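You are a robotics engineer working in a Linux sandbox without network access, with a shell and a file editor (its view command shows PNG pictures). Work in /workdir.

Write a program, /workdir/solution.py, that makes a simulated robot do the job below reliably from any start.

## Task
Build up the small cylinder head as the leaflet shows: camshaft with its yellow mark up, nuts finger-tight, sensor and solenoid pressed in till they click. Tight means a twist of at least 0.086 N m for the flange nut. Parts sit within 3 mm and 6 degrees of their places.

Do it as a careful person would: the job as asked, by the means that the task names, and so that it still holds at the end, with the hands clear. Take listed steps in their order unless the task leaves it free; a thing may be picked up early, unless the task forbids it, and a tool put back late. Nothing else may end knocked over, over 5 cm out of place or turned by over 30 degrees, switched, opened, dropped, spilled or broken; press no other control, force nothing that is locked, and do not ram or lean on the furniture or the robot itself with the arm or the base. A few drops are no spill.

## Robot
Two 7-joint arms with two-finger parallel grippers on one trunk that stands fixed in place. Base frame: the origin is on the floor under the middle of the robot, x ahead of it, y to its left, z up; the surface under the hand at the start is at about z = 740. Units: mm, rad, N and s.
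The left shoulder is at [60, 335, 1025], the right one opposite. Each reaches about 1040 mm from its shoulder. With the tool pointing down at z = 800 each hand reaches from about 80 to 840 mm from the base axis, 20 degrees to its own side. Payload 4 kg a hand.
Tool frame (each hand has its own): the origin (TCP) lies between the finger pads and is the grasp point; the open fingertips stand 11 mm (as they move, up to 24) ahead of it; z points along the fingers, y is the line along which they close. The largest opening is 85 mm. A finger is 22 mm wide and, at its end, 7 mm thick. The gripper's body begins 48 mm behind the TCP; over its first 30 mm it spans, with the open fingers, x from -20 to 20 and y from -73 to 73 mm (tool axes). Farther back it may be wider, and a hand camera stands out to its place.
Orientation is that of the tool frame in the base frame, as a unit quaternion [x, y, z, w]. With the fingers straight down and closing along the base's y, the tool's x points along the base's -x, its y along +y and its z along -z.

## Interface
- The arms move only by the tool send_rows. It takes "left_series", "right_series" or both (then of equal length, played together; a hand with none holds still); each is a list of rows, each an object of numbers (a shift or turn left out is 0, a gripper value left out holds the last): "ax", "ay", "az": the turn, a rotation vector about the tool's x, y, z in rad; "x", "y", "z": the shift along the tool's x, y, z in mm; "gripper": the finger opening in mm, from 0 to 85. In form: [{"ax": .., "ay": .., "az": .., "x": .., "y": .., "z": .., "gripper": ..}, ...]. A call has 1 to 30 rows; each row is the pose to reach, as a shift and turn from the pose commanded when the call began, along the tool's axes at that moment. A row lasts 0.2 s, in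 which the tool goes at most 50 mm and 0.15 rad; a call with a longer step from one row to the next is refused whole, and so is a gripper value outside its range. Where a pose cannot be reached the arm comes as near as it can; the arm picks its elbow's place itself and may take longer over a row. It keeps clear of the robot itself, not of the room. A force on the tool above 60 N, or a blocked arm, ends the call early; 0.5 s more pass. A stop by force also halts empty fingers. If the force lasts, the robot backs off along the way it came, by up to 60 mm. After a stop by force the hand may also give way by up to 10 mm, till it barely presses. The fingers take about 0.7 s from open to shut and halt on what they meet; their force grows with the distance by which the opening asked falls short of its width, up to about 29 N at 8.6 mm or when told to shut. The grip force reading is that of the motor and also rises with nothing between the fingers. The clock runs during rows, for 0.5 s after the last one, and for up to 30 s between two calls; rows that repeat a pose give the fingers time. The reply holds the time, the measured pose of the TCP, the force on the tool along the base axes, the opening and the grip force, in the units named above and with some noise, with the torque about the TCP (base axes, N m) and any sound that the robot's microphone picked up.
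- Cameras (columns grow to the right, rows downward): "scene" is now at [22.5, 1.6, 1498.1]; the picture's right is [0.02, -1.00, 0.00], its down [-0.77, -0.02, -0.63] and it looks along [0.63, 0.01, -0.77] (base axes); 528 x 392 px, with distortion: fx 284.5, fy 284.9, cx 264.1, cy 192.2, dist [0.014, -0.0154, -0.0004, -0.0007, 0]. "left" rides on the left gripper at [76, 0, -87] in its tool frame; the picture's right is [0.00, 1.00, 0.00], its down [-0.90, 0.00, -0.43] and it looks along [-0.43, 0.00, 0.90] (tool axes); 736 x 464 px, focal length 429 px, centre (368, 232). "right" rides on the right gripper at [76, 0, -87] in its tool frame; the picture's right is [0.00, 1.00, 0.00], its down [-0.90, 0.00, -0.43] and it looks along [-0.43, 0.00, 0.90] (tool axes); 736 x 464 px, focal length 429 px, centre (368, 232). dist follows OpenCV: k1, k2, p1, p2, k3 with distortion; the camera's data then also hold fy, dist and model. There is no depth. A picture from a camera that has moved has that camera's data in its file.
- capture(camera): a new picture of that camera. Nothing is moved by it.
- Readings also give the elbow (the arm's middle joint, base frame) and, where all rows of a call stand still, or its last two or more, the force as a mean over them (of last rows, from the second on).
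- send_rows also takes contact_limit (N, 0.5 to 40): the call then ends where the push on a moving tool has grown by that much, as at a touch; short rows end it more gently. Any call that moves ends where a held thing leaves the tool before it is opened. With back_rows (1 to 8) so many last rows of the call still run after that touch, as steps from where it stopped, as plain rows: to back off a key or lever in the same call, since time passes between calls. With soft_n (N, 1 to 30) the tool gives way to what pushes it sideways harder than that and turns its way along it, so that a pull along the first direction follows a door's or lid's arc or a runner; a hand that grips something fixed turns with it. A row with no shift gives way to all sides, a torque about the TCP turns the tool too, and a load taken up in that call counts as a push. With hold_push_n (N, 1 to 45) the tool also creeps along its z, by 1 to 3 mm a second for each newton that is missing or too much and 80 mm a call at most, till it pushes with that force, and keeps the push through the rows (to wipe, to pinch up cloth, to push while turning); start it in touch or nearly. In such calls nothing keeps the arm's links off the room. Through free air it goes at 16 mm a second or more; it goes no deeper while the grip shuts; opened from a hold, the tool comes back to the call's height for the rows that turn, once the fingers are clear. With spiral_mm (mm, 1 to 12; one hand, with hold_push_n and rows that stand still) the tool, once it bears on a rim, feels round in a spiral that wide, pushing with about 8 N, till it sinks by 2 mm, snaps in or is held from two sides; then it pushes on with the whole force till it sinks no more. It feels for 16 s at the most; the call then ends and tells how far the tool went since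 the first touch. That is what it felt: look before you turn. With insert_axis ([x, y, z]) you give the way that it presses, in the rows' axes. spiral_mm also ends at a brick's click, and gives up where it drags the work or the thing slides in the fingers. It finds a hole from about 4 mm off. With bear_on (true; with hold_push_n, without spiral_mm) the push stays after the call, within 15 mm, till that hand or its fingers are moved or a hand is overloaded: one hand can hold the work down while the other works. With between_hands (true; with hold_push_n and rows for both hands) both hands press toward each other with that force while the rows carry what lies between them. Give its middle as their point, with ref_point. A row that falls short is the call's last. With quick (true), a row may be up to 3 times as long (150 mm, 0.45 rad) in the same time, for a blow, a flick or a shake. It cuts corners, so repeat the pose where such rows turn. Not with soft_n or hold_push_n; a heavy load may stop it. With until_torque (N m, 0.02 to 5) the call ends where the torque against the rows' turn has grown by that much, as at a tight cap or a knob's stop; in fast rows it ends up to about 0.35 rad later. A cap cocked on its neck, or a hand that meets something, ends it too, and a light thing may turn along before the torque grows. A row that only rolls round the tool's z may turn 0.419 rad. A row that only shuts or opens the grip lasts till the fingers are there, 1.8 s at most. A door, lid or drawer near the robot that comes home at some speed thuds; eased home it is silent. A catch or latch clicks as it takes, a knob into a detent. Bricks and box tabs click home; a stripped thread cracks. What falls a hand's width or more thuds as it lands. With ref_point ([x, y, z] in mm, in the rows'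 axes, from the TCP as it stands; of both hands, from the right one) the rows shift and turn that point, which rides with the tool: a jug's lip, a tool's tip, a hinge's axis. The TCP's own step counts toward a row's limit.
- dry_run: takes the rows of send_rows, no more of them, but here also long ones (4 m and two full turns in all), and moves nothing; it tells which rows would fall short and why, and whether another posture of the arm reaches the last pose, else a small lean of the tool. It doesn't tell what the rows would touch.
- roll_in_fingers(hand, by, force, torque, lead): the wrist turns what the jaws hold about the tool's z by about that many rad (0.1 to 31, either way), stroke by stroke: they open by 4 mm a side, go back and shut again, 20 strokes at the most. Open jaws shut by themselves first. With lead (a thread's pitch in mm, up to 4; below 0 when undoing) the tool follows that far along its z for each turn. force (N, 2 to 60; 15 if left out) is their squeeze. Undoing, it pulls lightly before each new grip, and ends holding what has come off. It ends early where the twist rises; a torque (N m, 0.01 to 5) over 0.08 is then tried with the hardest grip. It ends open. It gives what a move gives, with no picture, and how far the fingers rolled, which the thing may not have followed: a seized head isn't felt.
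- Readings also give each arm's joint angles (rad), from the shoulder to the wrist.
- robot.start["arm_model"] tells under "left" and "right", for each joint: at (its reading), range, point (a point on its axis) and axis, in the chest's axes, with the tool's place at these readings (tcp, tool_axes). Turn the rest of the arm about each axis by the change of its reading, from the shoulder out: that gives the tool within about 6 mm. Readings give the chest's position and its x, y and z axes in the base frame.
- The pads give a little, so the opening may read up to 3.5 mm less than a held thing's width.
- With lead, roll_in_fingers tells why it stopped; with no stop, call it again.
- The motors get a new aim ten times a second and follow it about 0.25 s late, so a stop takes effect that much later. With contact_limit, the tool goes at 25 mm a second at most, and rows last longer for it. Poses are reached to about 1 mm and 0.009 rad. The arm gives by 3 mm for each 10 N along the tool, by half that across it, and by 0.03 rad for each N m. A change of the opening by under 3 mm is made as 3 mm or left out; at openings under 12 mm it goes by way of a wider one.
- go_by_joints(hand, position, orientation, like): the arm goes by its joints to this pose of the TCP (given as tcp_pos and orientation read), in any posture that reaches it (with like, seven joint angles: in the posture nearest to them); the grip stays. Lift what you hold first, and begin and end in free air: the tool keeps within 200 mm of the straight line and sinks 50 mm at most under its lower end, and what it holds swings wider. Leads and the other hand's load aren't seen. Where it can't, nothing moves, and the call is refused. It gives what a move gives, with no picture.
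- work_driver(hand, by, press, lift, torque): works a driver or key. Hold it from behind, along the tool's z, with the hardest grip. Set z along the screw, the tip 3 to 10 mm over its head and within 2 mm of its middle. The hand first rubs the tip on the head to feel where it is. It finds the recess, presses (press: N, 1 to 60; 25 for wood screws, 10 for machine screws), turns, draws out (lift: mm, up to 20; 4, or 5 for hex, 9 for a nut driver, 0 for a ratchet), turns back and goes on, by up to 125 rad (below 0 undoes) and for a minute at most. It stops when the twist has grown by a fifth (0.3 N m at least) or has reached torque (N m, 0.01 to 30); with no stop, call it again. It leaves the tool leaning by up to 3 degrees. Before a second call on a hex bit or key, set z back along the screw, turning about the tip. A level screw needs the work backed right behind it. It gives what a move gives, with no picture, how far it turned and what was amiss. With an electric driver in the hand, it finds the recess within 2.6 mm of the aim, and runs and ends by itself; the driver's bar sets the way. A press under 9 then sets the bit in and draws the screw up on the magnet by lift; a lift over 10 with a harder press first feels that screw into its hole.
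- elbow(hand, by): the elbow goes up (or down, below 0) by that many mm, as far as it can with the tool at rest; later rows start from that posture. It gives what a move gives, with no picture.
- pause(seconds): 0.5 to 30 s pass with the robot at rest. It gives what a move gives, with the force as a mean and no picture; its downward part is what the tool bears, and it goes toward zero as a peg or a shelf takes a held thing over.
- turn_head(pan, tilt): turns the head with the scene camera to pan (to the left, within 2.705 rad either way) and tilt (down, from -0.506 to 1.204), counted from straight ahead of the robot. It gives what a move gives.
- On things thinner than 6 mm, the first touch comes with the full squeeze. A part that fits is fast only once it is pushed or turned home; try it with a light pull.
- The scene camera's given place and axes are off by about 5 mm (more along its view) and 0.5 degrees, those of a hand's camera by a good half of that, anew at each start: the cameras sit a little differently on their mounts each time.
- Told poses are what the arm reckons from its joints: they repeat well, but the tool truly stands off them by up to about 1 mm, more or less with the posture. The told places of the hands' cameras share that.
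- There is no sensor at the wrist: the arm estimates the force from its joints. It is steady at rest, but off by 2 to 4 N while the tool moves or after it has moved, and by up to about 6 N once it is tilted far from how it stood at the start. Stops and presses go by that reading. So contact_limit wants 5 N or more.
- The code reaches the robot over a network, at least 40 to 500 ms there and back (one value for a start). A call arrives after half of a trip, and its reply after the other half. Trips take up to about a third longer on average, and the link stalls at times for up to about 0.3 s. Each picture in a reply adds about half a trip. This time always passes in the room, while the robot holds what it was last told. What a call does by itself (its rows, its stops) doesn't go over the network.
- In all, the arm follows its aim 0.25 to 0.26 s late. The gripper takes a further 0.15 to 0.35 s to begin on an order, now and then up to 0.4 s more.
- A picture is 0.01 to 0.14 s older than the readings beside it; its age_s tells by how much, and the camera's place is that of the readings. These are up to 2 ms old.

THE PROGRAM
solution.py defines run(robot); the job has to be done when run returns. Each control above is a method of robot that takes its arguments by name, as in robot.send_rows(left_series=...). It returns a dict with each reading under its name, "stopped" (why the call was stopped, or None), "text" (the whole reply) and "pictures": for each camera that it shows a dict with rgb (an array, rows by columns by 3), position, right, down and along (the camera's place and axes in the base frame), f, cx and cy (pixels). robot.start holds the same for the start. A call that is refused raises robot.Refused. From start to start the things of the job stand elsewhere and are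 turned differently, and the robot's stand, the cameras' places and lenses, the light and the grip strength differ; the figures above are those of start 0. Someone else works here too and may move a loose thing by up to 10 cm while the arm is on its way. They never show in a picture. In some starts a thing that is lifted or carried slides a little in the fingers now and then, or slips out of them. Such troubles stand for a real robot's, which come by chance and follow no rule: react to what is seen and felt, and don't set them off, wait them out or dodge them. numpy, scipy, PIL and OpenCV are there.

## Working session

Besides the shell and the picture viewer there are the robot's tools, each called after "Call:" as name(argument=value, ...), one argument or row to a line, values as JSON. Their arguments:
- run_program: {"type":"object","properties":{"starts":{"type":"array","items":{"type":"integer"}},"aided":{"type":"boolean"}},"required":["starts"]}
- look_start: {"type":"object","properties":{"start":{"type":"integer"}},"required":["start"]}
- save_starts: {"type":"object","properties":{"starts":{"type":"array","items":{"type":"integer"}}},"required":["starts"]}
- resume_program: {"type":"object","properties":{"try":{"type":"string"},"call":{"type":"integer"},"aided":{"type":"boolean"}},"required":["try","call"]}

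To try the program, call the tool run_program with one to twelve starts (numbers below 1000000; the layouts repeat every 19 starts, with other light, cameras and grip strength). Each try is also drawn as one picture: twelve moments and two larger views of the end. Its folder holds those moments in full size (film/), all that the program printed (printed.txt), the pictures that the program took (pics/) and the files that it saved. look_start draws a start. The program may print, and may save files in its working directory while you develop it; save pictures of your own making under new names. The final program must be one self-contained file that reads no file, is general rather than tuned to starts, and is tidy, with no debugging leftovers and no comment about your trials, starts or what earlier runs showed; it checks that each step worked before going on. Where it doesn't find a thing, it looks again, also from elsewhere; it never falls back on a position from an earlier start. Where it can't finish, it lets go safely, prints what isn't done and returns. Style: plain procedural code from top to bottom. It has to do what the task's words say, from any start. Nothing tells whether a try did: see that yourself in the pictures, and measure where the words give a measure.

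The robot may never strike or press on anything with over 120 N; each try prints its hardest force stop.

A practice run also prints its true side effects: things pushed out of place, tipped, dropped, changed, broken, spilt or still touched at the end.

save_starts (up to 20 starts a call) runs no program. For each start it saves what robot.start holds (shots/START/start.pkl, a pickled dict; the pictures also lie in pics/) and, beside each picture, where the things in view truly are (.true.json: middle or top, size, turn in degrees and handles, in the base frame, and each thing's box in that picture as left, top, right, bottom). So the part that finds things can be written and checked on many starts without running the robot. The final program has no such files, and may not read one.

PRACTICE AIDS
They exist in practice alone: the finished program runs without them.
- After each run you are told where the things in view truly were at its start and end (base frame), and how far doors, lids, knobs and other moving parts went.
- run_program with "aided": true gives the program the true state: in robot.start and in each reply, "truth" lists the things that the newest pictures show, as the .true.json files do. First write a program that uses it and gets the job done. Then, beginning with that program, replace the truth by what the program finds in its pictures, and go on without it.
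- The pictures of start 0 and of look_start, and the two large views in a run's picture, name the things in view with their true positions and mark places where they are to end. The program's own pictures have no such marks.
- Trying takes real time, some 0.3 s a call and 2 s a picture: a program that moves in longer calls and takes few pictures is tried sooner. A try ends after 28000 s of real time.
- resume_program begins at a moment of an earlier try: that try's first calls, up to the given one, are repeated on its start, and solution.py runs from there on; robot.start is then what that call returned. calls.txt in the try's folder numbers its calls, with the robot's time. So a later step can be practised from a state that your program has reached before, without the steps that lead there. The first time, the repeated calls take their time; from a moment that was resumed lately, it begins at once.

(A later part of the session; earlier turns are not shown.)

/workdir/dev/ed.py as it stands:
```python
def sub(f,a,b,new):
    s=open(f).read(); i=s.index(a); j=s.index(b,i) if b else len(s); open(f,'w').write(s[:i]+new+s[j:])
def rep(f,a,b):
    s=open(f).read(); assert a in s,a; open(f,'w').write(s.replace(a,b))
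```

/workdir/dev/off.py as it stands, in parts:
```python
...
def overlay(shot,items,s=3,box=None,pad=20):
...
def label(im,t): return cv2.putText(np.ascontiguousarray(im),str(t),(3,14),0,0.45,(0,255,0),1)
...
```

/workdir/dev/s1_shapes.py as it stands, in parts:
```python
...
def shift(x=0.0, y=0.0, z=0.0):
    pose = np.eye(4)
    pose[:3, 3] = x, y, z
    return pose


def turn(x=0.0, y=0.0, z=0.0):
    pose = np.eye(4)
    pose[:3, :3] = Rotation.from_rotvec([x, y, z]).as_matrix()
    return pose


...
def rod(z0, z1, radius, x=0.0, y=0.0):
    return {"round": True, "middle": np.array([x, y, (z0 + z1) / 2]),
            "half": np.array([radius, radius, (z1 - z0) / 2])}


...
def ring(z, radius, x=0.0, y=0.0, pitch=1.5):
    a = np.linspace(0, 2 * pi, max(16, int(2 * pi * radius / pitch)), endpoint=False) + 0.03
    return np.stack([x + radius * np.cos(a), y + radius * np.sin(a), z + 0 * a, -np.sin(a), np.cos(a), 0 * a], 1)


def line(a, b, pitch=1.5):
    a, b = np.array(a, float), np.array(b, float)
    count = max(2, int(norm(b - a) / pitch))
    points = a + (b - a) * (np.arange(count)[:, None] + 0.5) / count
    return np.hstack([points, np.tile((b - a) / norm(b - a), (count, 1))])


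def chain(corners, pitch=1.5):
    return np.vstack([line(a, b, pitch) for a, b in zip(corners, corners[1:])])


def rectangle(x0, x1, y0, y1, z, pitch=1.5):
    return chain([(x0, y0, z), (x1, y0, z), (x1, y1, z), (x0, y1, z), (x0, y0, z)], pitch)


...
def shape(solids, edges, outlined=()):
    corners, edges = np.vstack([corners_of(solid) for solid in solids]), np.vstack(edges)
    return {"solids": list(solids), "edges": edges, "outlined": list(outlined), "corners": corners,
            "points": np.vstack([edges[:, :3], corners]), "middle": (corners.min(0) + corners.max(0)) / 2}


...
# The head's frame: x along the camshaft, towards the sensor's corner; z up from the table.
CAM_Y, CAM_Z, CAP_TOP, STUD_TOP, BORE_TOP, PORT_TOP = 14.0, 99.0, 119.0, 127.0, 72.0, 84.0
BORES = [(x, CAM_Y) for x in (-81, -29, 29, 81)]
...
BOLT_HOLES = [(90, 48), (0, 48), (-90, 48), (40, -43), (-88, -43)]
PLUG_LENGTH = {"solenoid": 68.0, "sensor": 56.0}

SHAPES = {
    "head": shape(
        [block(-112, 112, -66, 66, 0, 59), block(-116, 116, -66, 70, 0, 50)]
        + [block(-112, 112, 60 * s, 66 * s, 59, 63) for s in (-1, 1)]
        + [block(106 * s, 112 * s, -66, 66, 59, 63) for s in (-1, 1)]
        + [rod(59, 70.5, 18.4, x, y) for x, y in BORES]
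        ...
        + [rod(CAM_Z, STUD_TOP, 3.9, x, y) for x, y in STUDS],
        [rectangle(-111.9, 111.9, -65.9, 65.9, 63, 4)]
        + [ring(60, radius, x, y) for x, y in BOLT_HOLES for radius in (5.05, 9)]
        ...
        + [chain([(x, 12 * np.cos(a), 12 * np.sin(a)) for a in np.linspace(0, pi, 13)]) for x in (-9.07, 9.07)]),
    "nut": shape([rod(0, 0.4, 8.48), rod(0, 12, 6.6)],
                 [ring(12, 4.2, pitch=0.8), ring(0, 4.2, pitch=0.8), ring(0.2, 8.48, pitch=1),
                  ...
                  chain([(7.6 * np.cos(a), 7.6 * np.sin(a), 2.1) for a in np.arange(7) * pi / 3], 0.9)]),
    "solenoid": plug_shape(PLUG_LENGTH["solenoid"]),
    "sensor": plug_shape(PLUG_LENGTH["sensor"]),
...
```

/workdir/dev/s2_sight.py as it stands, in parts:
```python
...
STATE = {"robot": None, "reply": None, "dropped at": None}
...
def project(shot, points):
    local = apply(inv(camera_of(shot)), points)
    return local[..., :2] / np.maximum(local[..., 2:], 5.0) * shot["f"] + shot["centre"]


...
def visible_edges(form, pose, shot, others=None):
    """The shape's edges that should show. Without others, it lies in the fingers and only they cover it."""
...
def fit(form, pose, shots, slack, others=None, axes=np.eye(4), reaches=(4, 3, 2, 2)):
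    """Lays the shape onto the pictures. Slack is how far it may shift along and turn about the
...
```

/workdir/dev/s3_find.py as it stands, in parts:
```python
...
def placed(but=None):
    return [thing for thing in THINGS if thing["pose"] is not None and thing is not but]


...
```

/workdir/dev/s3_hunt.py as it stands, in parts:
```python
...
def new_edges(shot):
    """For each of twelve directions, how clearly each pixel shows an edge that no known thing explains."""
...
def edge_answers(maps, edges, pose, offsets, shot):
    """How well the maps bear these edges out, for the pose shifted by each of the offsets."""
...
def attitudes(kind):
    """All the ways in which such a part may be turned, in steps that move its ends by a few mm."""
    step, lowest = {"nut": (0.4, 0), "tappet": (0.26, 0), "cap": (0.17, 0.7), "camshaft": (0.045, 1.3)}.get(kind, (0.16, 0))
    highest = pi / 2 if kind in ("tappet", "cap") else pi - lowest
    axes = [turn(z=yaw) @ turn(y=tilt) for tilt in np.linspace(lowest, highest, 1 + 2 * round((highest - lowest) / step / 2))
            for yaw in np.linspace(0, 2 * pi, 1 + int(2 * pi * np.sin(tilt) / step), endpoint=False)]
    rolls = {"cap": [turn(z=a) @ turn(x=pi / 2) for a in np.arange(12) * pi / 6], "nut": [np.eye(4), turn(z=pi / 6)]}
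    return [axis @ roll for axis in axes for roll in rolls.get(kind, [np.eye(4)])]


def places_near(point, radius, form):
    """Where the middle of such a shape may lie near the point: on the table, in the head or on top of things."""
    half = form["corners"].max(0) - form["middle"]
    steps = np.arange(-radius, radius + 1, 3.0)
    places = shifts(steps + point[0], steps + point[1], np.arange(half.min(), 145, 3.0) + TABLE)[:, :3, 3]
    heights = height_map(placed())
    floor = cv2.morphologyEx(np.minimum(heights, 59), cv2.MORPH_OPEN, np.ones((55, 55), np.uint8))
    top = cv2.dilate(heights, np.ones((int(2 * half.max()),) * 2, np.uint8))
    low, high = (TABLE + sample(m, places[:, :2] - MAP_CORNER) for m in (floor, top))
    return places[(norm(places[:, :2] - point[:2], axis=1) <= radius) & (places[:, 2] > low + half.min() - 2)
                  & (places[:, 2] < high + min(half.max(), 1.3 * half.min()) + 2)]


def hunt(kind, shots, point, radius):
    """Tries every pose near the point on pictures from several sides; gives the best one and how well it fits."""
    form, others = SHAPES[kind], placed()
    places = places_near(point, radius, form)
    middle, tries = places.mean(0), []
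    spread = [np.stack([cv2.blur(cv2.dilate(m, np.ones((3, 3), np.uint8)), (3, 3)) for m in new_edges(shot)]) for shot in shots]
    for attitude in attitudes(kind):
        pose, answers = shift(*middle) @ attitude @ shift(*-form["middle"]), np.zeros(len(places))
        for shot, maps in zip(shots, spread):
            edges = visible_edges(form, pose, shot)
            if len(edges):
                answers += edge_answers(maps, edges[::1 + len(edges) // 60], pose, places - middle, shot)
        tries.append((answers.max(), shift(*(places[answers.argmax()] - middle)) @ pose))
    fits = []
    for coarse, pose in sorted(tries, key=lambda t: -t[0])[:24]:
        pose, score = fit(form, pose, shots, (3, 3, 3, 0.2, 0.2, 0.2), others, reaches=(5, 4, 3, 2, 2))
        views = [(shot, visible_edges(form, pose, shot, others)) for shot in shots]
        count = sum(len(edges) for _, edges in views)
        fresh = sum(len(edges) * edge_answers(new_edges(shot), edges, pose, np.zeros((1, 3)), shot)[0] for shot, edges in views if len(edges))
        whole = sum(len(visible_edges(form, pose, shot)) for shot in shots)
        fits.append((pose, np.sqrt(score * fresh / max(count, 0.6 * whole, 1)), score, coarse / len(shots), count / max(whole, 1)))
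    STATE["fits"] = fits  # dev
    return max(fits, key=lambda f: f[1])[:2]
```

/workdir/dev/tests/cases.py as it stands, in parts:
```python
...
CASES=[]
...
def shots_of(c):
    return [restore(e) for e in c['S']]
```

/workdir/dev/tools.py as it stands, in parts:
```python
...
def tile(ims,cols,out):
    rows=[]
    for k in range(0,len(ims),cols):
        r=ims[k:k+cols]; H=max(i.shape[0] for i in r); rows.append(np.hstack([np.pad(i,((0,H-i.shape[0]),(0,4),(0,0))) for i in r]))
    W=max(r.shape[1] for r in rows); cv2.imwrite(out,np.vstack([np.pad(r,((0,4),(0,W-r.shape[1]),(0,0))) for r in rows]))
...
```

```bash
cd /workdir/dev; ls; ls tests; cat off.py; cat tests/cases.py; cat tests/h1.py; cat tests/t2.py; cat tests/t3.py; cat ed.py; ls ../runs | tail -30; ls /tmp/hunt.pkl
```

```text
base0.py
base1.py
build.sh
bundle.py
devlib.py
ed.py
ex1.py
ex2.py
ex3.py
ex4.py
ex5.py
ex6.py
ex7.py
fit_fing.py
fit_head.py
fit_head2.py
fit_parts.py
head_fit.pkl
head_fit2.pkl
mont.py
off.py
s1_shapes.py
s2_sight.py
s3_find.py
s3_hunt.py
s4_motion.py
s5_plan.py
s6_look.py
s7_handle.py
s8_main.py
tests
tools.py
cases.py
h1.py
mkheld.py
t2.py
t3.py
t8.py
t9.py
tab.py
# offline access to the solution's functions
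import glob,json,pickle,os,warnings,time
warnings.filterwarnings('ignore')
_d=os.path.dirname(os.path.abspath(__file__))
for _p in sorted(glob.glob(_d+'/s[0-9]_*.py'))+[_d+'/devlib.py']: exec(compile(open(_p).read(),_p,'exec'))
def loadpic(f):
    f=f[:-4] if f.endswith('.png') else f
    d=json.load(open(f+'.json')); d={k:(np.array(v,float) if isinstance(v,list) else v) for k,v in d.items()}
    d['rgb']=cv2.imread(f+'.png')[:,:,::-1].copy(); return d
def loadshot(f,gap=85.2):
    p=loadpic(f); s=shot_from(p,'left' if 'left' in os.path.basename(f) else 'right',gap); s['rgb']=p['rgb']; s['file']=f; return s
def rundir(r): return glob.glob(f'/workdir/runs/{int(r):03d}_*')[0] if str(r).isdigit() else r
def runshots(r):
    d=rundir(r); log=pickle.load(open(d+'/shots.pkl','rb')); fs=[f for f in sorted(glob.glob(d+'/pics/*.png'),key=lambda f:int(os.path.basename(f).split('_')[0])) if not os.path.basename(f).startswith('000') and 'scene' not in f]
    return list(zip(log,fs))
def restore(entry):
    e,f=entry
    for h in ARMS: ARMS[h].update(e['arms'][h])
    THINGS[:]=e['things']; return loadshot(f,e['gap'])
def overlay(shot,items,s=3,box=None,pad=20):
    uv=[in_picture(visible_edges(SHAPES[k] if isinstance(k,str) else k,p,shot,o),p,shot)[1] for k,p,o in items]
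    if box is None:
        a=np.vstack(uv+[np.zeros((0,2))]); box=np.clip(np.r_[a.min(0)-pad,a.max(0)+pad],0,[736,464,736,464]).astype(int) if len(a) else (0,0,736,464)
    x0,y0,x1,y1=box; im=cv2.resize(shot['rgb'][y0:y1,x0:x1,::-1],None,fx=s,fy=s,interpolation=cv2.INTER_CUBIC)
    for k,a in enumerate(uv):
        for u in (a-[x0,y0]+.5)*s-.5:
            x,y=int(round(u[0])),int(round(u[1])); col=[(0,255,0),(255,255,0),(255,0,255),(0,255,255)][k%4]
            if s>=3: cv2.circle(im,(x,y),1,col,-1)
            elif 0<=x<im.shape[1] and 0<=y<im.shape[0]: im[y,x]=col
    return im
def label(im,t): return cv2.putText(np.ascontiguousarray(im),str(t),(3,14),0,0.45,(0,255,0),1)
def tile(ims,cols,out='/tmp/a.png'):
    rows=[]
    for k in range(0,len(ims),cols):
        r=ims[k:k+cols]; H=max(i.shape[0] for i in r); rows.append(np.hstack([np.pad(i,((0,H-i.shape[0]),(0,4),(0,0))) for i in r]))
    W=max(r.shape[1] for r in rows); cv2.imwrite(out,np.vstack([np.pad(r,((0,4),(0,W-r.shape[1]),(0,0))) for r in rows]))

def truthof(r): return pickle.load(open(rundir(r)+'/truth.pkl','rb'))
KIND={'small cylinder head':'head','bucket tappet':'tappet','short camshaft':'camshaft','camshaft bearing cap':'cap','flange nut':'nut','cam sensor':'sensor','oil solenoid':'solenoid','sensor stand':'stand','camshaft rest':'rest','leaflet':'leaflet'}
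import sys; sys.path.insert(0,'/workdir/dev')
import off
from off import *
CASES=[]
for d in sorted(glob.glob('/workdir/runs/012_*')):
    if os.path.exists(d+'/cases.pkl'):
        S=runshots(d)
        for c in pickle.load(open(d+'/cases.pkl','rb')):
            c['S']=S[c['first']:c['first']+5]; c['run']=d[-3:]
            tr=[t for e,f in c['S'][1:] for t in e['truth'] if KIND[t['name']]==c['kind']]
            c['truth']=min(tr[::-1],key=lambda t:norm(t['centre']-c['at'])) if tr else None
            if c['at'][2]>700: CASES.append(c)
def shots_of(c):
    return [restore(e) for e in c['S']]
import sys; sys.path.insert(0,'/workdir/dev/tests')
from cases import *
MID={'tappet':12,'cap':10,'nut':6,'solenoid':34,'sensor':28,'camshaft':-15}
ims=[]; res={}
sel=[int(a) for a in sys.argv[1:]] or range(len(CASES))
for n in sel:
    c=CASES[n]; ss=shots_of(c)[1:]; t=time.time(); kind=c['kind']
    L=of_kind('leaflet'); THINGS[:]=[t for t in THINGS if t['kind']!='leaflet']+[max(L,key=lambda t:t['score'])]
    for m,p in res.items():
        if CASES[m]['run']==c['run']: THINGS.append(dict(kind=CASES[m]['kind'],pose=p,seat=None))
    pose,sc=hunt(kind,ss,c['aim'],70 if c['aim'][2]>TABLE+50 else 21)
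    err=apply(pose,[0,0,MID[kind]])-c['truth']['centre']; F=STATE['fits']; b=max(F,key=lambda f:f[1])
    if norm(err)<3: res[n]=pose
    wrong=[f for f in F if norm(apply(f[0],[0,0,MID[kind]])-c['truth']['centre'])>6]
    flip=[f for f in F if f[0][:3,2]@pose[:3,2]<0.9]
    print(n,kind,'z%d'%c['at'][2],'err',err.round(1),'tilt %.0f/%d'%(np.degrees(np.arccos(pose[2,2])),c['truth']['tilt']),np.round(b[1:],2),'rank',[k for k,f in enumerate(F) if f[1]>sc-0.03][:3],'wrong %.2f'%max([f[1] for f in wrong]+[0]),'other att %.2f'%max([f[1] for f in flip]+[0]),'%.0fs'%(time.time()-t),flush=True)
    for s in ss[:3:2]:
        u=project(s,c['at']).astype(int); r=22 if kind=='nut' else 45 if kind=='tappet' else 80 if kind!='camshaft' else 200
        box=np.clip(np.r_[u-r,u+r],0,[736,464,736,464]); ims.append(label(overlay(s,[(kind,pose,placed())],s=90/r,box=box),n))
tile(ims,8); pickle.dump(res,open('/tmp/hunt.pkl','wb'))
import sys; sys.path.insert(0,'/workdir/dev')
from off import *
import collections
good=collections.defaultdict(list); bad=collections.defaultdict(list); miss=collections.defaultdict(list)
t0=time.time(); n=0
for r in sorted(glob.glob('/workdir/runs/00[78]*'))[:int(sys.argv[1])]:
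    S=runshots(r); T=truthof(r)
    for k in (0,4,5,9,10):
        s=restore(S[k]); n+=1
        if k==0: kinds=['head','leaflet']; big=[]
        else: kinds=[x for x in COUNTS if x not in ('head','leaflet')]
        THINGS[:]=big
        F=detect(s,kinds); used=set()
        for f in F:
            c=centre_of(f)
            m=[i for i,t in enumerate(T) if KIND[t['name']]==f['kind'] and norm(np.array(t['centre'][:2])-c[:2])<(15 if k==0 else 6)]
            if m:
                good[f['kind']].append((f['score'],f['contrast'],norm(np.array(T[m[0]]['centre'][:2])-c[:2]))); used.add(m[0])
                if k==0: big.append(f); 
                if f['kind']=='head' and abs(wrap(heading(f['pose'][:3,0])-np.radians(T[m[0]]['yaw'])))>0.05: print('HEAD YAW',r)
            else: bad[f['kind']].append((r[-7:],k,round(f['score'],2),round(float(f['contrast']),2),c[:2].round().tolist()))
        for i,t in enumerate(T):
            if KIND[t['name']] in kinds and i not in used:
                px,sh=shown_at(s,np.array(t['centre'])+ring(0,12)[:,:3],s['covered'])
                if sh.all(): miss[KIND[t['name']]].append((r[-7:],k,px.mean(0).round().tolist()))
print((time.time()-t0)/n)
for k in COUNTS:
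    if good[k]: v=np.array(good[k]); dev(k,len(v),'min',v.min(0),'med',np.median(v,0),'max',v.max(0))
    print('   bad',len(bad[k]),sorted(bad[k],key=lambda b:-b[2]-b[3])[:5]); print('   miss',miss[k])
import sys; sys.path.insert(0,'/workdir/dev')
from off import *
def layout(n):
    T={}
    for f in glob.glob(f'/workdir/shots/{n}/**/*.true.json',recursive=True):
        d=json.load(open(f)); d=d['things'] if isinstance(d,dict) and 'things' in d else d
        for t in d: T[(t['name'],tuple(t['centre']))]=t
    return list(T.values())
def setup(n,flip=0):
    THINGS[:]=[]
    for t in layout(n):
        k=KIND[t['name']]; P=shift(*t['centre'][:2],TABLE)@turn(z=np.radians(t['yaw']))
        if k=='rest': continue
        if k=='leaflet': P=P@shift(y=-127)
        if k=='camshaft': P=P@shift(15); THINGS.append(dict(kind='rest',pose=P,seat=None)); P=P@ON_REST
        if k in PLUG_LENGTH: P=shift(z=t['centre'][2]-752)@P@turn(z=flip)@lying_plug(k)['pose']
        THINGS.append(dict(kind=k,pose=P,seat=None))
    BARE[:]=(TABLE_GRID[...,0]>330)&(TABLE_GRID[...,0]<900)&(np.abs(TABLE_GRID[...,1])<500)
if __name__=='__main__':
  for n in map(int,sys.argv[1:]):
    setup(n,n*1.0); t0=time.time(); out=[]
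    for kind in SEATS:
        while free_seats(kind):
            parts=[t for t in THINGS if t['kind']==kind and t['seat'] is None]
            if not parts: break
            t=parts[0]; p=plan_for(t)
            o='%s:'%kind[:3]
            if p['cost']==np.inf: out.append(o+'FAIL%s'%t['pose'][:2,3].round()); t['seat']=free_seats(kind)[0]; t['pose']=the('head')['pose']@t['seat']; continue
            if p['seat'] is None:
                o+='%s%.0f>'%(p['hand'][0],p['cost']); t['pose']=p['spot']; p=plan_for(t)
                if p.get('seat') is None: o+='AGAIN'; p['seat']=free_seats(kind)[0]
            out.append(o+'%s%.1f'%(p['hand'][0],p['cost'])); t['seat']=p['seat']; t['pose']=the('head')['pose']@t['seat']
    print(n,'L' if the('leaflet') else '-','%.0fs'%(time.time()-t0),' '.join(out))
def sub(f,a,b,new):
    s=open(f).read(); i=s.index(a); j=s.index(b,i) if b else len(s); open(f,'w').write(s[:i]+new+s[j:])
def rep(f,a,b):
    s=open(f).read(); assert a in s,a; open(f,'w').write(s.replace(a,b))
008_start13
008_start17
008_start26
008_start29
008_start31
008_start35
009_start2
010_start100
010_start101
010_start102
010_start103
010_start104
010_start105
010_start106
010_start107
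010_start108
010_start109
010_start110
010_start111
011_start0
012_start200
012_start201
012_start202
012_start203
012_start204
012_start205
012_start206
012_start207
012_start208
012_start209
/tmp/hunt.pkl
```

View /workdir/start0/pics/000_scene.png

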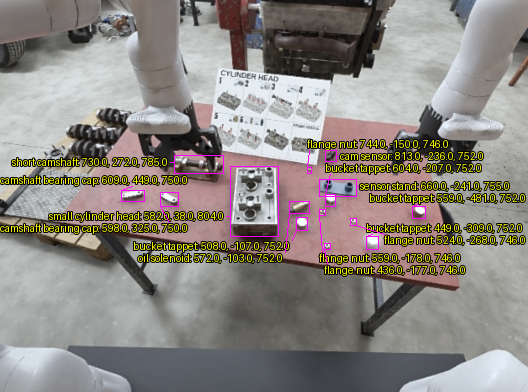

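```bash
cd /workdir/runs; for d in 010_*; do echo "== $d $(tail -1 $d/log.txt | cut -c1-60)"; grep -E "LOST|STUCK|NOT TIGHT|NO CLICK|SPIRAL|Traceback" $d/log.txt | cut -c1-170 | head -8; done
```

```text
== 010_start100  457.0    things nut[406 183]0.74 nut[423 -4]0.75 nut[562 -8
 447.6 STUCK no way to take a cap
== 010_start101 1706.6    things
1446.7    NOT TIGHT
== 010_start102 1932.9    things
 279.9    SPIRAL proud tappet 0.3
 447.1 LOST cap p=[528 348.9 974.3] F=[0.2 0.1 -1.7] T=[0 0.06 0.03] gap=36.0 gf=1.9 j7=0.155
== 010_start103 1569.0    things
 591.1    SPIRAL proud nut 10.27
1551.1 STUCK there is no place to lay a sensor down
== 010_start104 1951.8    things
== 010_start105 1863.6    things
== 010_start106 1662.8    things
1632.8    SPIRAL proud sensor 1.4
== 010_start107 1653.5    things
 510.9    SPIRAL proud cap -1.05
1054.1    SPIRAL proud nut 8.77
1067.1    NOT TIGHT
1502.5 LOST solenoid p=[493.2 110 976.2] F=[1.7 1.6 -0.2] T=[-0.13 0.06 0.09] gap=0.0 gf=32.0 j7=1.663
== 010_start108 1710.9    things sen[420 -208]0.60 cap[732 136]0.29
1701.7 STUCK too many tries
== 010_start109  643.3    things nut[690 -69]0.84
 141.0 LOST tappet p=[632 -117.4 973.2] F=[-2.4 7.7 -1.5] T=[-0.74 -0.47 0.06] gap=0.0 gf=27.8 j7=0.038
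 177.8 LOST tappet p=[622.3 -53.7 822.7] F=[-0.3 -0.3 -0.7] T=[0.05 -0.19 -0.08] gap=0.0 gf=28.4 j7=0.143
 627.1 STUCK no tappet was found
== 010_start110 1647.3    things
1473.7    SPIRAL proud sensor 1.41
== 010_start111 2075.1    things
 333.1    SPIRAL proud tappet 0.47
1836.3 LOST sensor p=[358.9 49 961.8] F=[0.3 2.1 -0.1] T=[-0.41 0.25 -0.15] gap=0.0 gf=31.1 j7=-2.255
2059.3 STUCK no sensor was found
```

```bash
cd /workdir/runs; grep -B32 -A4 "NOT TIGHT" 010_start101/log.txt | grep -v "shot\|settled" | cut -c1-230; echo; grep -B22 -A4 -m1 "   TIGHT" 010_start104/log.txt | grep -v "shot\|settled" | cut -c1-260; grep -h "inspect" 010_*/log.txt | awk '{print $3,$4,$5,$6,$NF}' | sort | awk '{k=$1; z=$4+0; s=$5+0; n[k]++; if(!(k in zmin)||z<zmin[k])zmin[k]=z; if(!(k in zmax)||z>zmax[k])zmax[k]=z; if(!(k in smin)||s<smin[k])smin[k]=s; ss[k]+=s} END{for(k in n) print k,n[k],zmin[k],zmax[k],smin[k],ss[k]/n[k]}'
```

```text
1376.6    head <[-0.32 -0.39 0.54] [0.02 -0.01 -0.01]> 0.73
1376.6    inspect nut [0.03 0.01 1.12] <[0 -0.03 1.12] [45.41 -0.08 0.05]> 0.76
1394.3    things nut[586 217]0.62
1394.3 PLAN nut 3.4 left seat
1402.6    hover [-0.12 -0.04 0.11] <[0.11 -0.05 0.11] [-0.67 0 0]> 0.84
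1408.2    felt <[-0.64 0.56 -0.62] [0.01 0.25 0.03]> p=[586 216.2 768.3] F=[0.6 0.4 2.6] T=[-0.17 0.01 -0.05] gap=20.5 gf=0.1 j7=-1.199
1412.3    shut p=[586.3 217.3 767.4] F=[0.6 1 0.7] T=[-0.24 0.16 -0.05] gap=12.7 gf=37.5 j7=-1.197
1414.2    held <[0.53 -0.06 -0.25] [0.01 0.21 0.03]> 0.27 <[1.58 -0.02 -1.66] [0 0.61 0]> 0.31
1414.2    bring over 2 27
1421.1    held <[0.17 -0.09 -0.14] [0.01 0.4 -0.01]> 0.21 <[3.95 -0.05 9.11] [-0 7.16 -0.01]> 0.25
1421.1    head <[-0.17 0.21 -0.41] [-0.06 0 -0.03]> 0.75
1425.8    held <[0.17 -0.04 -0.15] [-0.02 0.42 0.01]> 0.27 <[5.35 -0.18 7.41] [-0.06 10.03 0.03]> 0.37
1425.8    head <[0.02 -0.05 0.02] [0.01 0.01 -0.01]> 0.76
1432.5    reply left stopped in row 11 (left hand): the force on the tool changed by as much as was asked |  p=[498.9 159.6 895.8] F=[0.7 0 2.2] T=[-0.06 -0.02 -0.04] gap=12.7 gf=37.6 j7=-1.637
1432.5    felt <[-0.33 -0.26 -3.74] [0.09 -0.07 0.31]> p=[498.9 159.6 895.8] F=[0.7 0 2.2] T=[-0.06 -0.02 -0.04] gap=12.7 gf=37.6 j7=-1.637
1432.5    proud nut 1.74
1439.0    first turn 3 [1.2 0.9 -0.2] p=[500.1 160.5 895.6] F=[2.1 -1.5 5.2] T=[-0.31 0.12 -0.04] gap=12.7 gf=37.6 j7=0.578
1440.9    felt <[-0.7 2.35 3.25] [0.03 -0.14 -0.33]> p=[498 162.1 896.5] F=[0.9 0 -1.4] T=[0 0.17 0.08] gap=12.7 gf=38.0 j7=0.578
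1440.9    pull [-1.2 1.5 -6.6] 2.44
1446.7    reply left the jaws are shut, and hold nothing | fingers rolled: 0.0 | strokes: 0 p=[499.3 160.8 894.3] F=[2.2 1.2 0.1] T=[-0.35 0.19 -0.05] gap=0.0 gf=28.8 j7=0.67
1446.7    rolled 3 [0.07 0.38 35.14]
1446.7    NOT TIGHT
1450.4    head <[0.1 0.18 -0.35] [-0 0.01 0.03]> 0.82
1450.4    inspect nut [0.09 0.05 -1.53] <[0.04 -0.09 -1.53] [7.63 0.1 0.11]> 0.3

 684.5    held <[0.13 -0.05 -0.16] [-0.03 -0.15 0.03]> 0.63 <[2.29 -0.06 -3.08] [-0.03 2.83 0.02]> 0.68
 684.5    head <[-0.25 0.07 0.22] [-0.05 -0.03 -0.03]> 0.78
 689.0    held <[0.06 0.01 -0.09] [-0.02 0.05 0.04]> 0.62 <[2.41 -0.03 -3.2] [-0.04 4.52 0.03]> 0.66
 689.0    head <[-0.05 -0.07 -0.21] [-0.01 -0.01 -0.01]> 0.74
 695.6    reply left stopped in row 7 (left hand): the force on the tool changed by as much as was asked |  p=[521 189 894.3] F=[1.3 0.9 2.4] T=[-0.07 0.08 0.14] gap=12.9 gf=36.8 j7=1.121
 695.6    felt <[-0.03 0.63 -10.21] [0.34 -0.16 -0.35]> p=[521 189 894.3] F=[1.3 0.9 2.4] T=[-0.07 0.08 0.14] gap=12.9 gf=36.8 j7=1.121
 695.6    proud nut 8.21
 700.0    first turn 1.73 [0.6 -0.9 -0.1] p=[521.6 188.1 894.2] F=[-0.8 0.6 4.3] T=[-0.03 0.13 0.14] gap=12.9 gf=36.6 j7=2.52
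 702.2    reply left stopped in row 5 (left hand): the force on the tool changed by as much as was asked |  p=[521.6 188.1 894.2] F=[0 0.2 -0.4] T=[-0.04 0.08 0.13] gap=12.9 gf=36.1 j7=2.519
 702.2    felt <[-0.07 -0.02 4] [-0 0 -0]> p=[521.6 188.1 894.2] F=[0 0.2 -0.4] T=[-0.04 0.08 0.13] gap=12.9 gf=36.1 j7=2.519
 702.2    pull [0.8 -0.4 -4.7] 8.11
 776.9    reply left None | fingers rolled: 16.232 | strokes: 6 p=[520.7 188.6 891.2] F=[0.9 0.6 0.2] T=[-0.1 0.15 0.03] gap=19.9 gf=0.1 j7=2.981
 776.9    rolled 17.96 [-0.9 0.26 32.64]
 848.7    reply left None | fingers rolled: 15.708 | strokes: 6 p=[521 188.6 887.6] F=[0.5 1.6 -0.4] T=[-0.17 -0.07 0.23] gap=19.9 gf=0.2 j7=2.99
 848.7    rolled 33.67 [-0.6 0.26 29.04]
 886.7    reply left the twist at the wrist rose to the torque asked for | fingers rolled: 3.822 | strokes: 4 p=[520.4 188.5 885.6] F=[0.1 1.1 1] T=[-0.05 0.01 0.19] gap=19.9 gf=0.0 j7=0.401
 886.7    rolled 37.49 [-1.2 0.16 27.04]
 886.7    TIGHT
 890.1    head <[0.16 0.38 -0.06] [0.06 0.02 0.03]> 0.78
 890.1    inspect nut [-0.03 -0.1 0.69] <[-0.1 0.04 0.69] [30.47 -0.06 -0.01]> 0.79
tappet 47 -0.29 1.31 0.44 0.628723
cap 21 -1.37 0.78 0.59 0.704286
solenoid 16 -1.13 1.48 0 0.576875
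nut 40 -1.53 1.25 0.3 0.70325
camshaft 11 -1.04 -0.19 0.48 0.587273
sensor 14 -0.88 1.68 0.45 0.593571
```

```bash
cd /workdir/dev; cat > tests/g1.py <<'E'
import sys; sys.path.insert(0,'/workdir/dev/tests')
from cases import *
ims=[]
for n,c in enumerate(CASES):
    if c['kind']!=sys.argv[1]: continue
    ss=shots_of(c)[1:]
    print(n,c['run'],c['at'],c['truth']['tilt'])
    for s in ss[:3:2]:
        u=project(s,c['at']).astype(int); r=int(sys.argv[2])
        box=np.clip(np.r_[u-r,u+r],0,[736,464,736,464]); ims.append(label(overlay(s,[],s=75/r,box=box),n))
tile(ims,8)
E
python3 tests/g1.py nut 24
```

```text
0 200 [578.  80. 804.] 0
1 200 [500.  74. 809.] 16
2 200 [471.  85. 805.] 90
3 200 [511.  33. 748.] 101
10 202 [394. -11. 748.] 101
15 203 [ 542. -163.  748.] 90
21 204 [602.  75. 809.] 30
22 204 [651.  20. 748.] 101
23 204 [600.  30. 748.] 90
26 205 [ 538. -103.  747.] 90
27 205 [504.  61. 804.] 0
28 205 [496.  37. 804.] 0
29 205 [493.  51. 804.] 0
30 206 [ 636. -191.  747.] 90
32 207 [586. -44. 810.] 0
33 207 [497. 114. 804.] 6
34 207 [586. -10. 804.] 0
35 208 [533. -68. 746.] 0
39 209 [504.   4. 805.] 90
40 209 [ 543. -110.  747.] 90
41 209 [536.   9. 805.] 90
42 209 [524. -49. 748.] 101
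```

View /tmp/a.png

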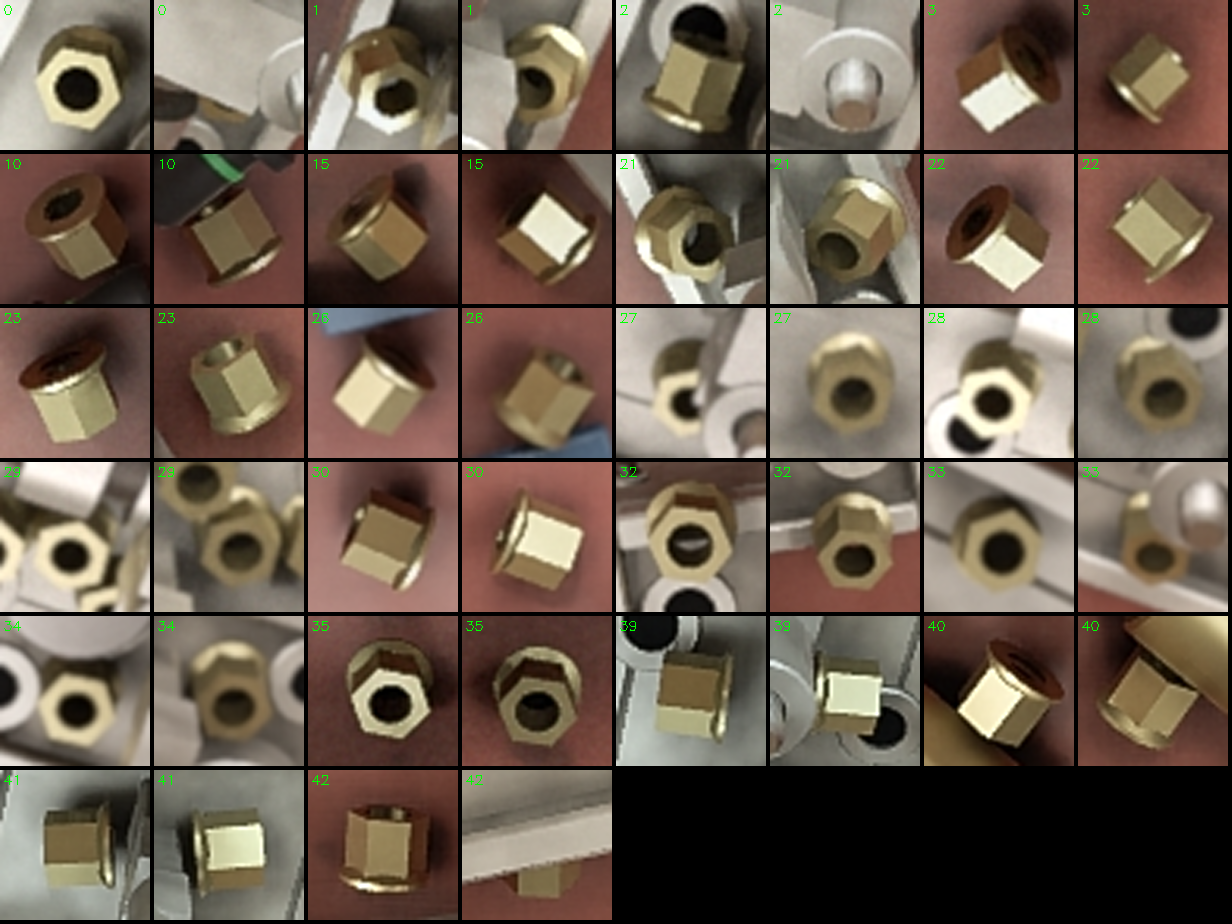

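```bash
cd /workdir/dev; python3 - <<'E'
from ed import *
sub('s1_shapes.py','    "nut": shape([rod(0, 0.4','    "solenoid": plug_shape','''    "nut": shape([rod(0, 0.8, 8.48), rod(0, 12, 6.75)],
                 [ring(12, 4.2, pitch=0.8), ring(0, 4.2, pitch=0.8), ring(0.2, 8.48, pitch=1)]
                 + [chain([(x, y, z) for x, y in HEXAGON], 0.9) for z in (2.1, 12)]
                 + [line((x, y, 2.5), (x, y, 11.5), 1.2) for x, y in HEXAGON[1:]]),
''')
rep('s1_shapes.py','PLUG_LENGTH = {','HEXAGON = [(7.6 * np.cos(a), 7.6 * np.sin(a)) for a in np.arange(7) * pi / 3]\nPLUG_LENGTH = {')
s=open('s1_shapes.py').read()
a=s.index('    "head": shape('); b=s.index('        [rectangle(-111.9')
s=s[:a]+s[a:b].replace('59','TUB_FLOOR')+s[b:]
s=s.replace('CAM_Y, CAM_Z, CAP_TOP, STUD_TOP, BORE_TOP, PORT_TOP = 14.0, 99.0, 119.0, 127.0, 72.0, 84.0','CAM_Y, CAM_Z, CAP_TOP, STUD_TOP, TUB_FLOOR, PORT_TOP = 14.0, 99.0, 119.0, 127.0, 58, 84.0')
open('s1_shapes.py','w').write(s)
rep('s3_hunt.py','np.minimum(heights, 59)','np.minimum(heights, TUB_FLOOR)')
rep('s3_hunt.py','"nut": [np.eye(4), turn(z=pi / 6)]','"nut": [turn(z=a) for a in np.arange(3) * pi / 9]')
E
grep -n BORE_TOP s*.py; cp /tmp/hunt.pkl /tmp/hunt_all.pkl; python3 tests/h1.py 0 1 2 3 10 15 21 22 23 26 27 28 29 30 32 33 34 35 39 40 41 42
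```

```text
0 nut z804 err [0.1 0.9 0.2] tilt 1/0 [0.56 0.65 0.38 0.58] rank [0, 10, 23] wrong 0.31 other att 0.39 23s
1 nut z809 err [0.5 0.6 0.7] tilt 15/16 [0.54 0.65 0.39 0.69] rank [6, 7, 9] wrong 0.00 other att 0.39 24s
2 nut z805 err [-0.8  0.5  1.4] tilt 86/90 [0.43 0.55 0.34 0.66] rank [10, 17, 20] wrong 0.28 other att 0.39 25s
3 nut z748 err [ 0.4  1.1 -1. ] tilt 98/101 [0.42 0.44 0.43 0.88] rank [2, 5, 6] wrong 0.00 other att 0.41 3s
10 nut z748 err [-0.3 -0.6 -0.8] tilt 101/101 [0.5  0.57 0.52 1.  ] rank [0, 1, 3] wrong 0.00 other att 0.42 4s
15 nut z748 err [ 2.4 -1.1  0.1] tilt 105/90 [0.41 0.43 0.51 1.  ] rank [0, 1, 5] wrong 0.00 other att 0.38 4s
21 nut z809 err [ 0.9 -0.5  1.3] tilt 31/30 [0.55 0.68 0.4  0.73] rank [1, 2, 4] wrong 0.32 other att 0.36 26s
22 nut z748 err [ 1.2 -0.1  0.4] tilt 101/101 [0.52 0.56 0.52 1.  ] rank [0, 2, 3] wrong 0.00 other att 0.42 3s
23 nut z748 err [ 1.6 -0.1  0.4] tilt 83/90 [0.48 0.55 0.51 0.88] rank [0, 1, 2] wrong 0.00 other att 0.35 4s
26 nut z747 err [ 1.3 -0.7  2. ] tilt 80/90 [0.41 0.42 0.5  1.  ] rank [0, 1] wrong 0.31 other att 0.36 3s
27 nut z804 err [ 0.4 -1.   1. ] tilt 1/0 [0.52 0.52 0.52 0.88] rank [3, 21] wrong 0.00 other att 0.45 25s
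28 nut z804 err [ 0.3 -1.3  0.9] tilt 2/0 [0.47 0.48 0.45 0.79] rank [3, 4, 6] wrong 0.00 other att 0.40 24s
29 nut z804 err [ 0.9 -1.2  0.7] tilt 2/0 [0.49 0.59 0.39 0.64] rank [12] wrong 0.31 other att 0.42 24s
30 nut z747 err [-0.2 -0.3 -0. ] tilt 86/90 [0.49 0.56 0.58 1.  ] rank [0, 1, 3] wrong 0.00 other att 0.41 3s
32 nut z810 err [ 0.7 -1.1  0.6] tilt 0/0 [0.6  0.68 0.64 1.  ] rank [0, 9] wrong 0.00 other att 0.43 18s
33 nut z804 err [0.8 0.1 0.8] tilt 6/6 [0.54 0.56 0.6  0.91] rank [0, 1, 9] wrong 0.00 other att 0.40 18s
34 nut z804 err [0.2 0.1 0.8] tilt 1/0 [0.5  0.56 0.46 0.73] rank [6, 17] wrong 0.00 other att 0.44 17s
35 nut z746 err [-0.7 -0.5  0.5] tilt 0/0 [0.7  0.78 0.61 1.  ] rank [5, 10, 20] wrong 0.00 other att 0.45 3s
39 nut z805 err [-0.1 -0.  -0.1] tilt 87/90 [0.52 0.61 0.49 0.94] rank [0, 1, 2] wrong 0.00 other att 0.40 24s
40 nut z747 err [-1.  -0.3  1.1] tilt 98/90 [0.48 0.53 0.58 1.  ] rank [0, 2, 19] wrong 0.00 other att 0.40 4s
41 nut z805 err [-0.3 -0.   0.7] tilt 84/90 [0.55 0.62 0.39 0.79] rank [1, 4, 18] wrong 0.28 other att 0.45 25s
42 nut z748 err [-0.2 -0.4 -1.1] tilt 103/101 [0.51 0.62 0.39 0.83] rank [0, 2, 4] wrong 0.00 other att 0.39 3s
```

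```bash
cd /workdir/dev; python3 - <<'E'
from ed import *
sub('s3_hunt.py','def hunt(',None,'''def borne_out(form, pose, shots):
    """How well the pictures show the shape there, by edges that nothing else explains."""
    others, total, count, whole = placed(), 0.0, 0, 0
    for shot in shots:
        nudged, score = fit(form, pose, [shot], (0.5, 0.5, 0.5, 0, 0, 0), others, reaches=(3, 2))
        edges = visible_edges(form, nudged, shot, others)
        if score:
            total += len(edges) * np.sqrt(score * edge_answers(new_edges(shot), edges, nudged, np.zeros((1, 3)), shot)[0])
            count += len(edges)
        whole += len(visible_edges(form, nudged, shot))
    return total / max(count, 0.5 * whole, 1)


def hunt(kind, shots, point, radius):
    """Tries every pose near the point on pictures from several sides; gives the best one and how well it fits."""
    form = SHAPES[kind]
    places = places_near(point, radius, form)
    middle, tries = places.mean(0), []
    spread = [np.stack([cv2.blur(cv2.dilate(m, None), (3, 3)) for m in new_edges(shot)]) for shot in shots]
    for attitude in attitudes(kind):
        pose, answers = shift(*middle) @ attitude @ shift(*-form["middle"]), np.zeros(len(places))
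        for shot, maps in zip(shots, spread):
            edges = visible_edges(form, pose, shot)
            if len(edges):
                answers += edge_answers(maps, edges[::1 + len(edges) // 60], pose, places - middle, shot)
        tries.append((answers.max(), shift(*(places[answers.argmax()] - middle)) @ pose))
    poses = [fit(form, pose, shots, (3, 3, 3, 0.2, 0.2, 0.2), placed(), reaches=(5, 4, 3, 2, 2))[0]
             for _, pose in sorted(tries, key=lambda t: -t[0])[:32]]
    STATE["fits"] = [(pose, borne_out(form, pose, shots)) for pose in poses]  # dev
    return max(STATE["fits"], key=lambda f: f[1])  # dev
    return max(((pose, borne_out(form, pose, shots)) for pose in poses), key=lambda f: f[1])


''')
rep('tests/h1.py',"f[0][:3,2]@pose[:3,2]<0.9]","f[0][:3,2]@pose[:3,2]<0.6]")
E
python3 tests/h1.py 0 1 2 3 10 15 21 22 23 26 27 28 29 30 > /tmp/h1.txt & cd /workdir/dev; python3 - <<'E' > /tmp/list.txt
import sys; sys.path.insert(0,'tests')
from cases import *
print(*[n for n,c in enumerate(CASES) if c['kind']=='tappet'])
print([(n,c['kind'],c['run'],int(c['at'][2]),c['truth']['tilt']) for n,c in enumerate(CASES) if c['kind']!='nut'])
E
cat /tmp/list.txt; python3 tests/h1.py $(head -1 /tmp/list.txt); wait; cat /tmp/h1.txt
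```

```text
6 7 8 11 12 13 16 17 18 20 25 31 36 37 38
[(4, 'sensor', '200', 752, 93), (5, 'cap', '201', 749, 90), (6, 'tappet', '201', 755, 90), (7, 'tappet', '201', 752, 180), (8, 'tappet', '201', 755, 90), (9, 'camshaft', '201', 758, 10), (11, 'tappet', '202', 755, 90), (12, 'tappet', '202', 821, 64), (13, 'tappet', '202', 755, 90), (14, 'camshaft', '202', 846, 22), (16, 'tappet', '203', 752, 0), (17, 'tappet', '203', 813, 90), (18, 'tappet', '203', 813, 90), (19, 'camshaft', '203', 839, 7), (20, 'tappet', '204', 752, 0), (24, 'sensor', '204', 830, 20), (25, 'tappet', '205', 752, 0), (31, 'tappet', '207', 752, 0), (36, 'tappet', '208', 752, 0), (37, 'tappet', '208', 824, 59), (38, 'tappet', '209', 752, 0)]
6 tappet z755 err [-0.5  1.3  0.7] tilt 91/90 [0.44] rank [0, 2, 6] wrong 0.24 other att 0.43 4s
7 tappet z752 err [-0.6  0.  -0.9] tilt 1/180 [0.57] rank [0, 1, 2] wrong 0.35 other att 0.00 5s
8 tappet z755 err [0.3 3.3 1. ] tilt 94/90 [0.44] rank [0, 1, 2] wrong 0.26 other att 0.44 5s
11 tappet z755 err [1.1 0.4 0.2] tilt 91/90 [0.43] rank [0, 1, 2] wrong 0.23 other att 0.42 4s
12 tappet z821 err [ 0.2 -0.8  0.8] tilt 63/64 [0.4] rank [0, 2] wrong 0.30 other att 0.30 13s
13 tappet z755 err [ 0.1 -0.1  1.2] tilt 91/90 [0.48] rank [0, 1, 2] wrong 0.23 other att 0.46 4s
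16 tappet z752 err [ 0.9 -0.8 -0.2] tilt 1/0 [0.59] rank [0, 1, 2] wrong 0.34 other att 0.26 6s
17 tappet z813 err [ 0.8 -0.4 -0.4] tilt 91/90 [0.47] rank [0, 1, 2] wrong 0.33 other att 0.46 13s
18 tappet z813 err [ 0.4 -0.6 -0.7] tilt 91/90 [0.5] rank [0, 1, 21] wrong 0.41 other att 0.48 14s
20 tappet z752 err [ 1.2 -0.2  0.1] tilt 1/0 [0.53] rank [0, 1, 2] wrong 0.37 other att 0.00 4s
25 tappet z752 err [ 0.3 -1.2  0.7] tilt 0/0 [0.55] rank [0, 1, 2] wrong 0.33 other att 0.00 4s
31 tappet z752 err [0.5 0.3 0. ] tilt 0/0 [0.51] rank [0, 1, 2] wrong 0.34 other att 0.00 5s
36 tappet z752 err [-0.9 -0.5  0.7] tilt 1/0 [0.64] rank [0, 1, 2] wrong 0.33 other att 0.00 4s
37 tappet z824 err [-0.7  0.3  0.1] tilt 59/59 [0.48] rank [0, 1, 2] wrong 0.30 other att 0.30 13s
38 tappet z752 err [-0.5 -0.5 -0.3] tilt 0/0 [0.62] rank [0, 1, 2] wrong 0.37 other att 0.00 4s
0 nut z804 err [0.1 0.9 0.2] tilt 1/0 [0.59] rank [0, 10, 20] wrong 0.32 other att 0.42 25s
1 nut z809 err [0.5 0.6 0.7] tilt 15/16 [0.54] rank [6, 7, 9] wrong 0.00 other att 0.40 25s
2 nut z805 err [-0.8  0.5  1.4] tilt 86/90 [0.42] rank [10, 17, 20] wrong 0.28 other att 0.38 24s
3 nut z748 err [ 0.4  0.9 -1.1] tilt 99/101 [0.42] rank [2, 5, 6] wrong 0.00 other att 0.42 4s
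10 nut z748 err [-0.3 -0.7 -0.8] tilt 101/101 [0.52] rank [0, 1, 3] wrong 0.00 other att 0.45 5s
15 nut z748 err [ 0.5 -1.9  0.2] tilt 106/90 [0.42] rank [0, 1, 5] wrong 0.00 other att 0.38 5s
21 nut z809 err [ 0.9 -0.5  1.3] tilt 31/30 [0.55] rank [1, 2, 4] wrong 0.28 other att 0.36 27s
22 nut z748 err [ 1.1 -0.   0.4] tilt 101/101 [0.52] rank [0, 2, 3] wrong 0.00 other att 0.43 4s
23 nut z748 err [ 1.6 -0.1  0.4] tilt 83/90 [0.48] rank [0, 1, 2] wrong 0.00 other att 0.35 5s
26 nut z747 err [ 1.3 -0.7  2. ] tilt 80/90 [0.42] rank [0, 1, 25] wrong 0.31 other att 0.35 4s
27 nut z804 err [ 0.4 -1.   1. ] tilt 1/0 [0.53] rank [3, 21, 29] wrong 0.00 other att 0.46 26s
28 nut z804 err [ 0.3 -1.3  0.9] tilt 2/0 [0.48] rank [3, 4, 6] wrong 0.00 other att 0.41 25s
29 nut z804 err [ 0.9 -1.2  0.7] tilt 2/0 [0.49] rank [5, 12] wrong 0.31 other att 0.42 26s
30 nut z747 err [-0.2 -0.3 -0. ] tilt 86/90 [0.49] rank [0, 1, 3] wrong 0.00 other att 0.42 4s
```

```bash
cd /workdir/dev; python3 - <<'E'
from ed import *
sub('s3_hunt.py','def borne_out(','def hunt(','''def borne_out(form, pose, shots):
    """Fits the shape; gives its pose and how well the pictures show it, by edges that nothing else explains."""
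    pose, score = fit(form, pose, shots, (3, 3, 3, 0.2, 0.2, 0.2), placed(), reaches=(5, 4, 3, 2, 2))
    fresh, count, whole = 0.0, 0, 0
    for shot in shots:
        edges = visible_edges(form, pose, shot, placed())
        if len(edges):
            fresh += len(edges) * edge_answers(new_edges(shot), edges, pose, np.zeros((1, 3)), shot)[0]
        count, whole = count + len(edges), whole + len(visible_edges(form, pose, shot))
    return pose, np.sqrt(score * fresh / max(count, 0.55 * whole, 1))


''')
sub('s3_hunt.py','    poses = [fit(form, pose, shots',None,'''    fits = [borne_out(form, pose, shots) for _, pose in sorted(tries, key=lambda t: -t[0])[:32]]
    STATE["fits"] = fits  # dev
    return max(fits, key=lambda f: f[1])


''')
E
sed -i 's/for s in ss\[:3:2\]:/for s in ss[::int(sys.argv[3])]:/; s/s=75\/r/s=50\/r/; s/tile(ims,8)/tile(ims,12)/' tests/g1.py; python3 tests/g1.py tappet 42 1 >/dev/null
```

```text
(no output)
```

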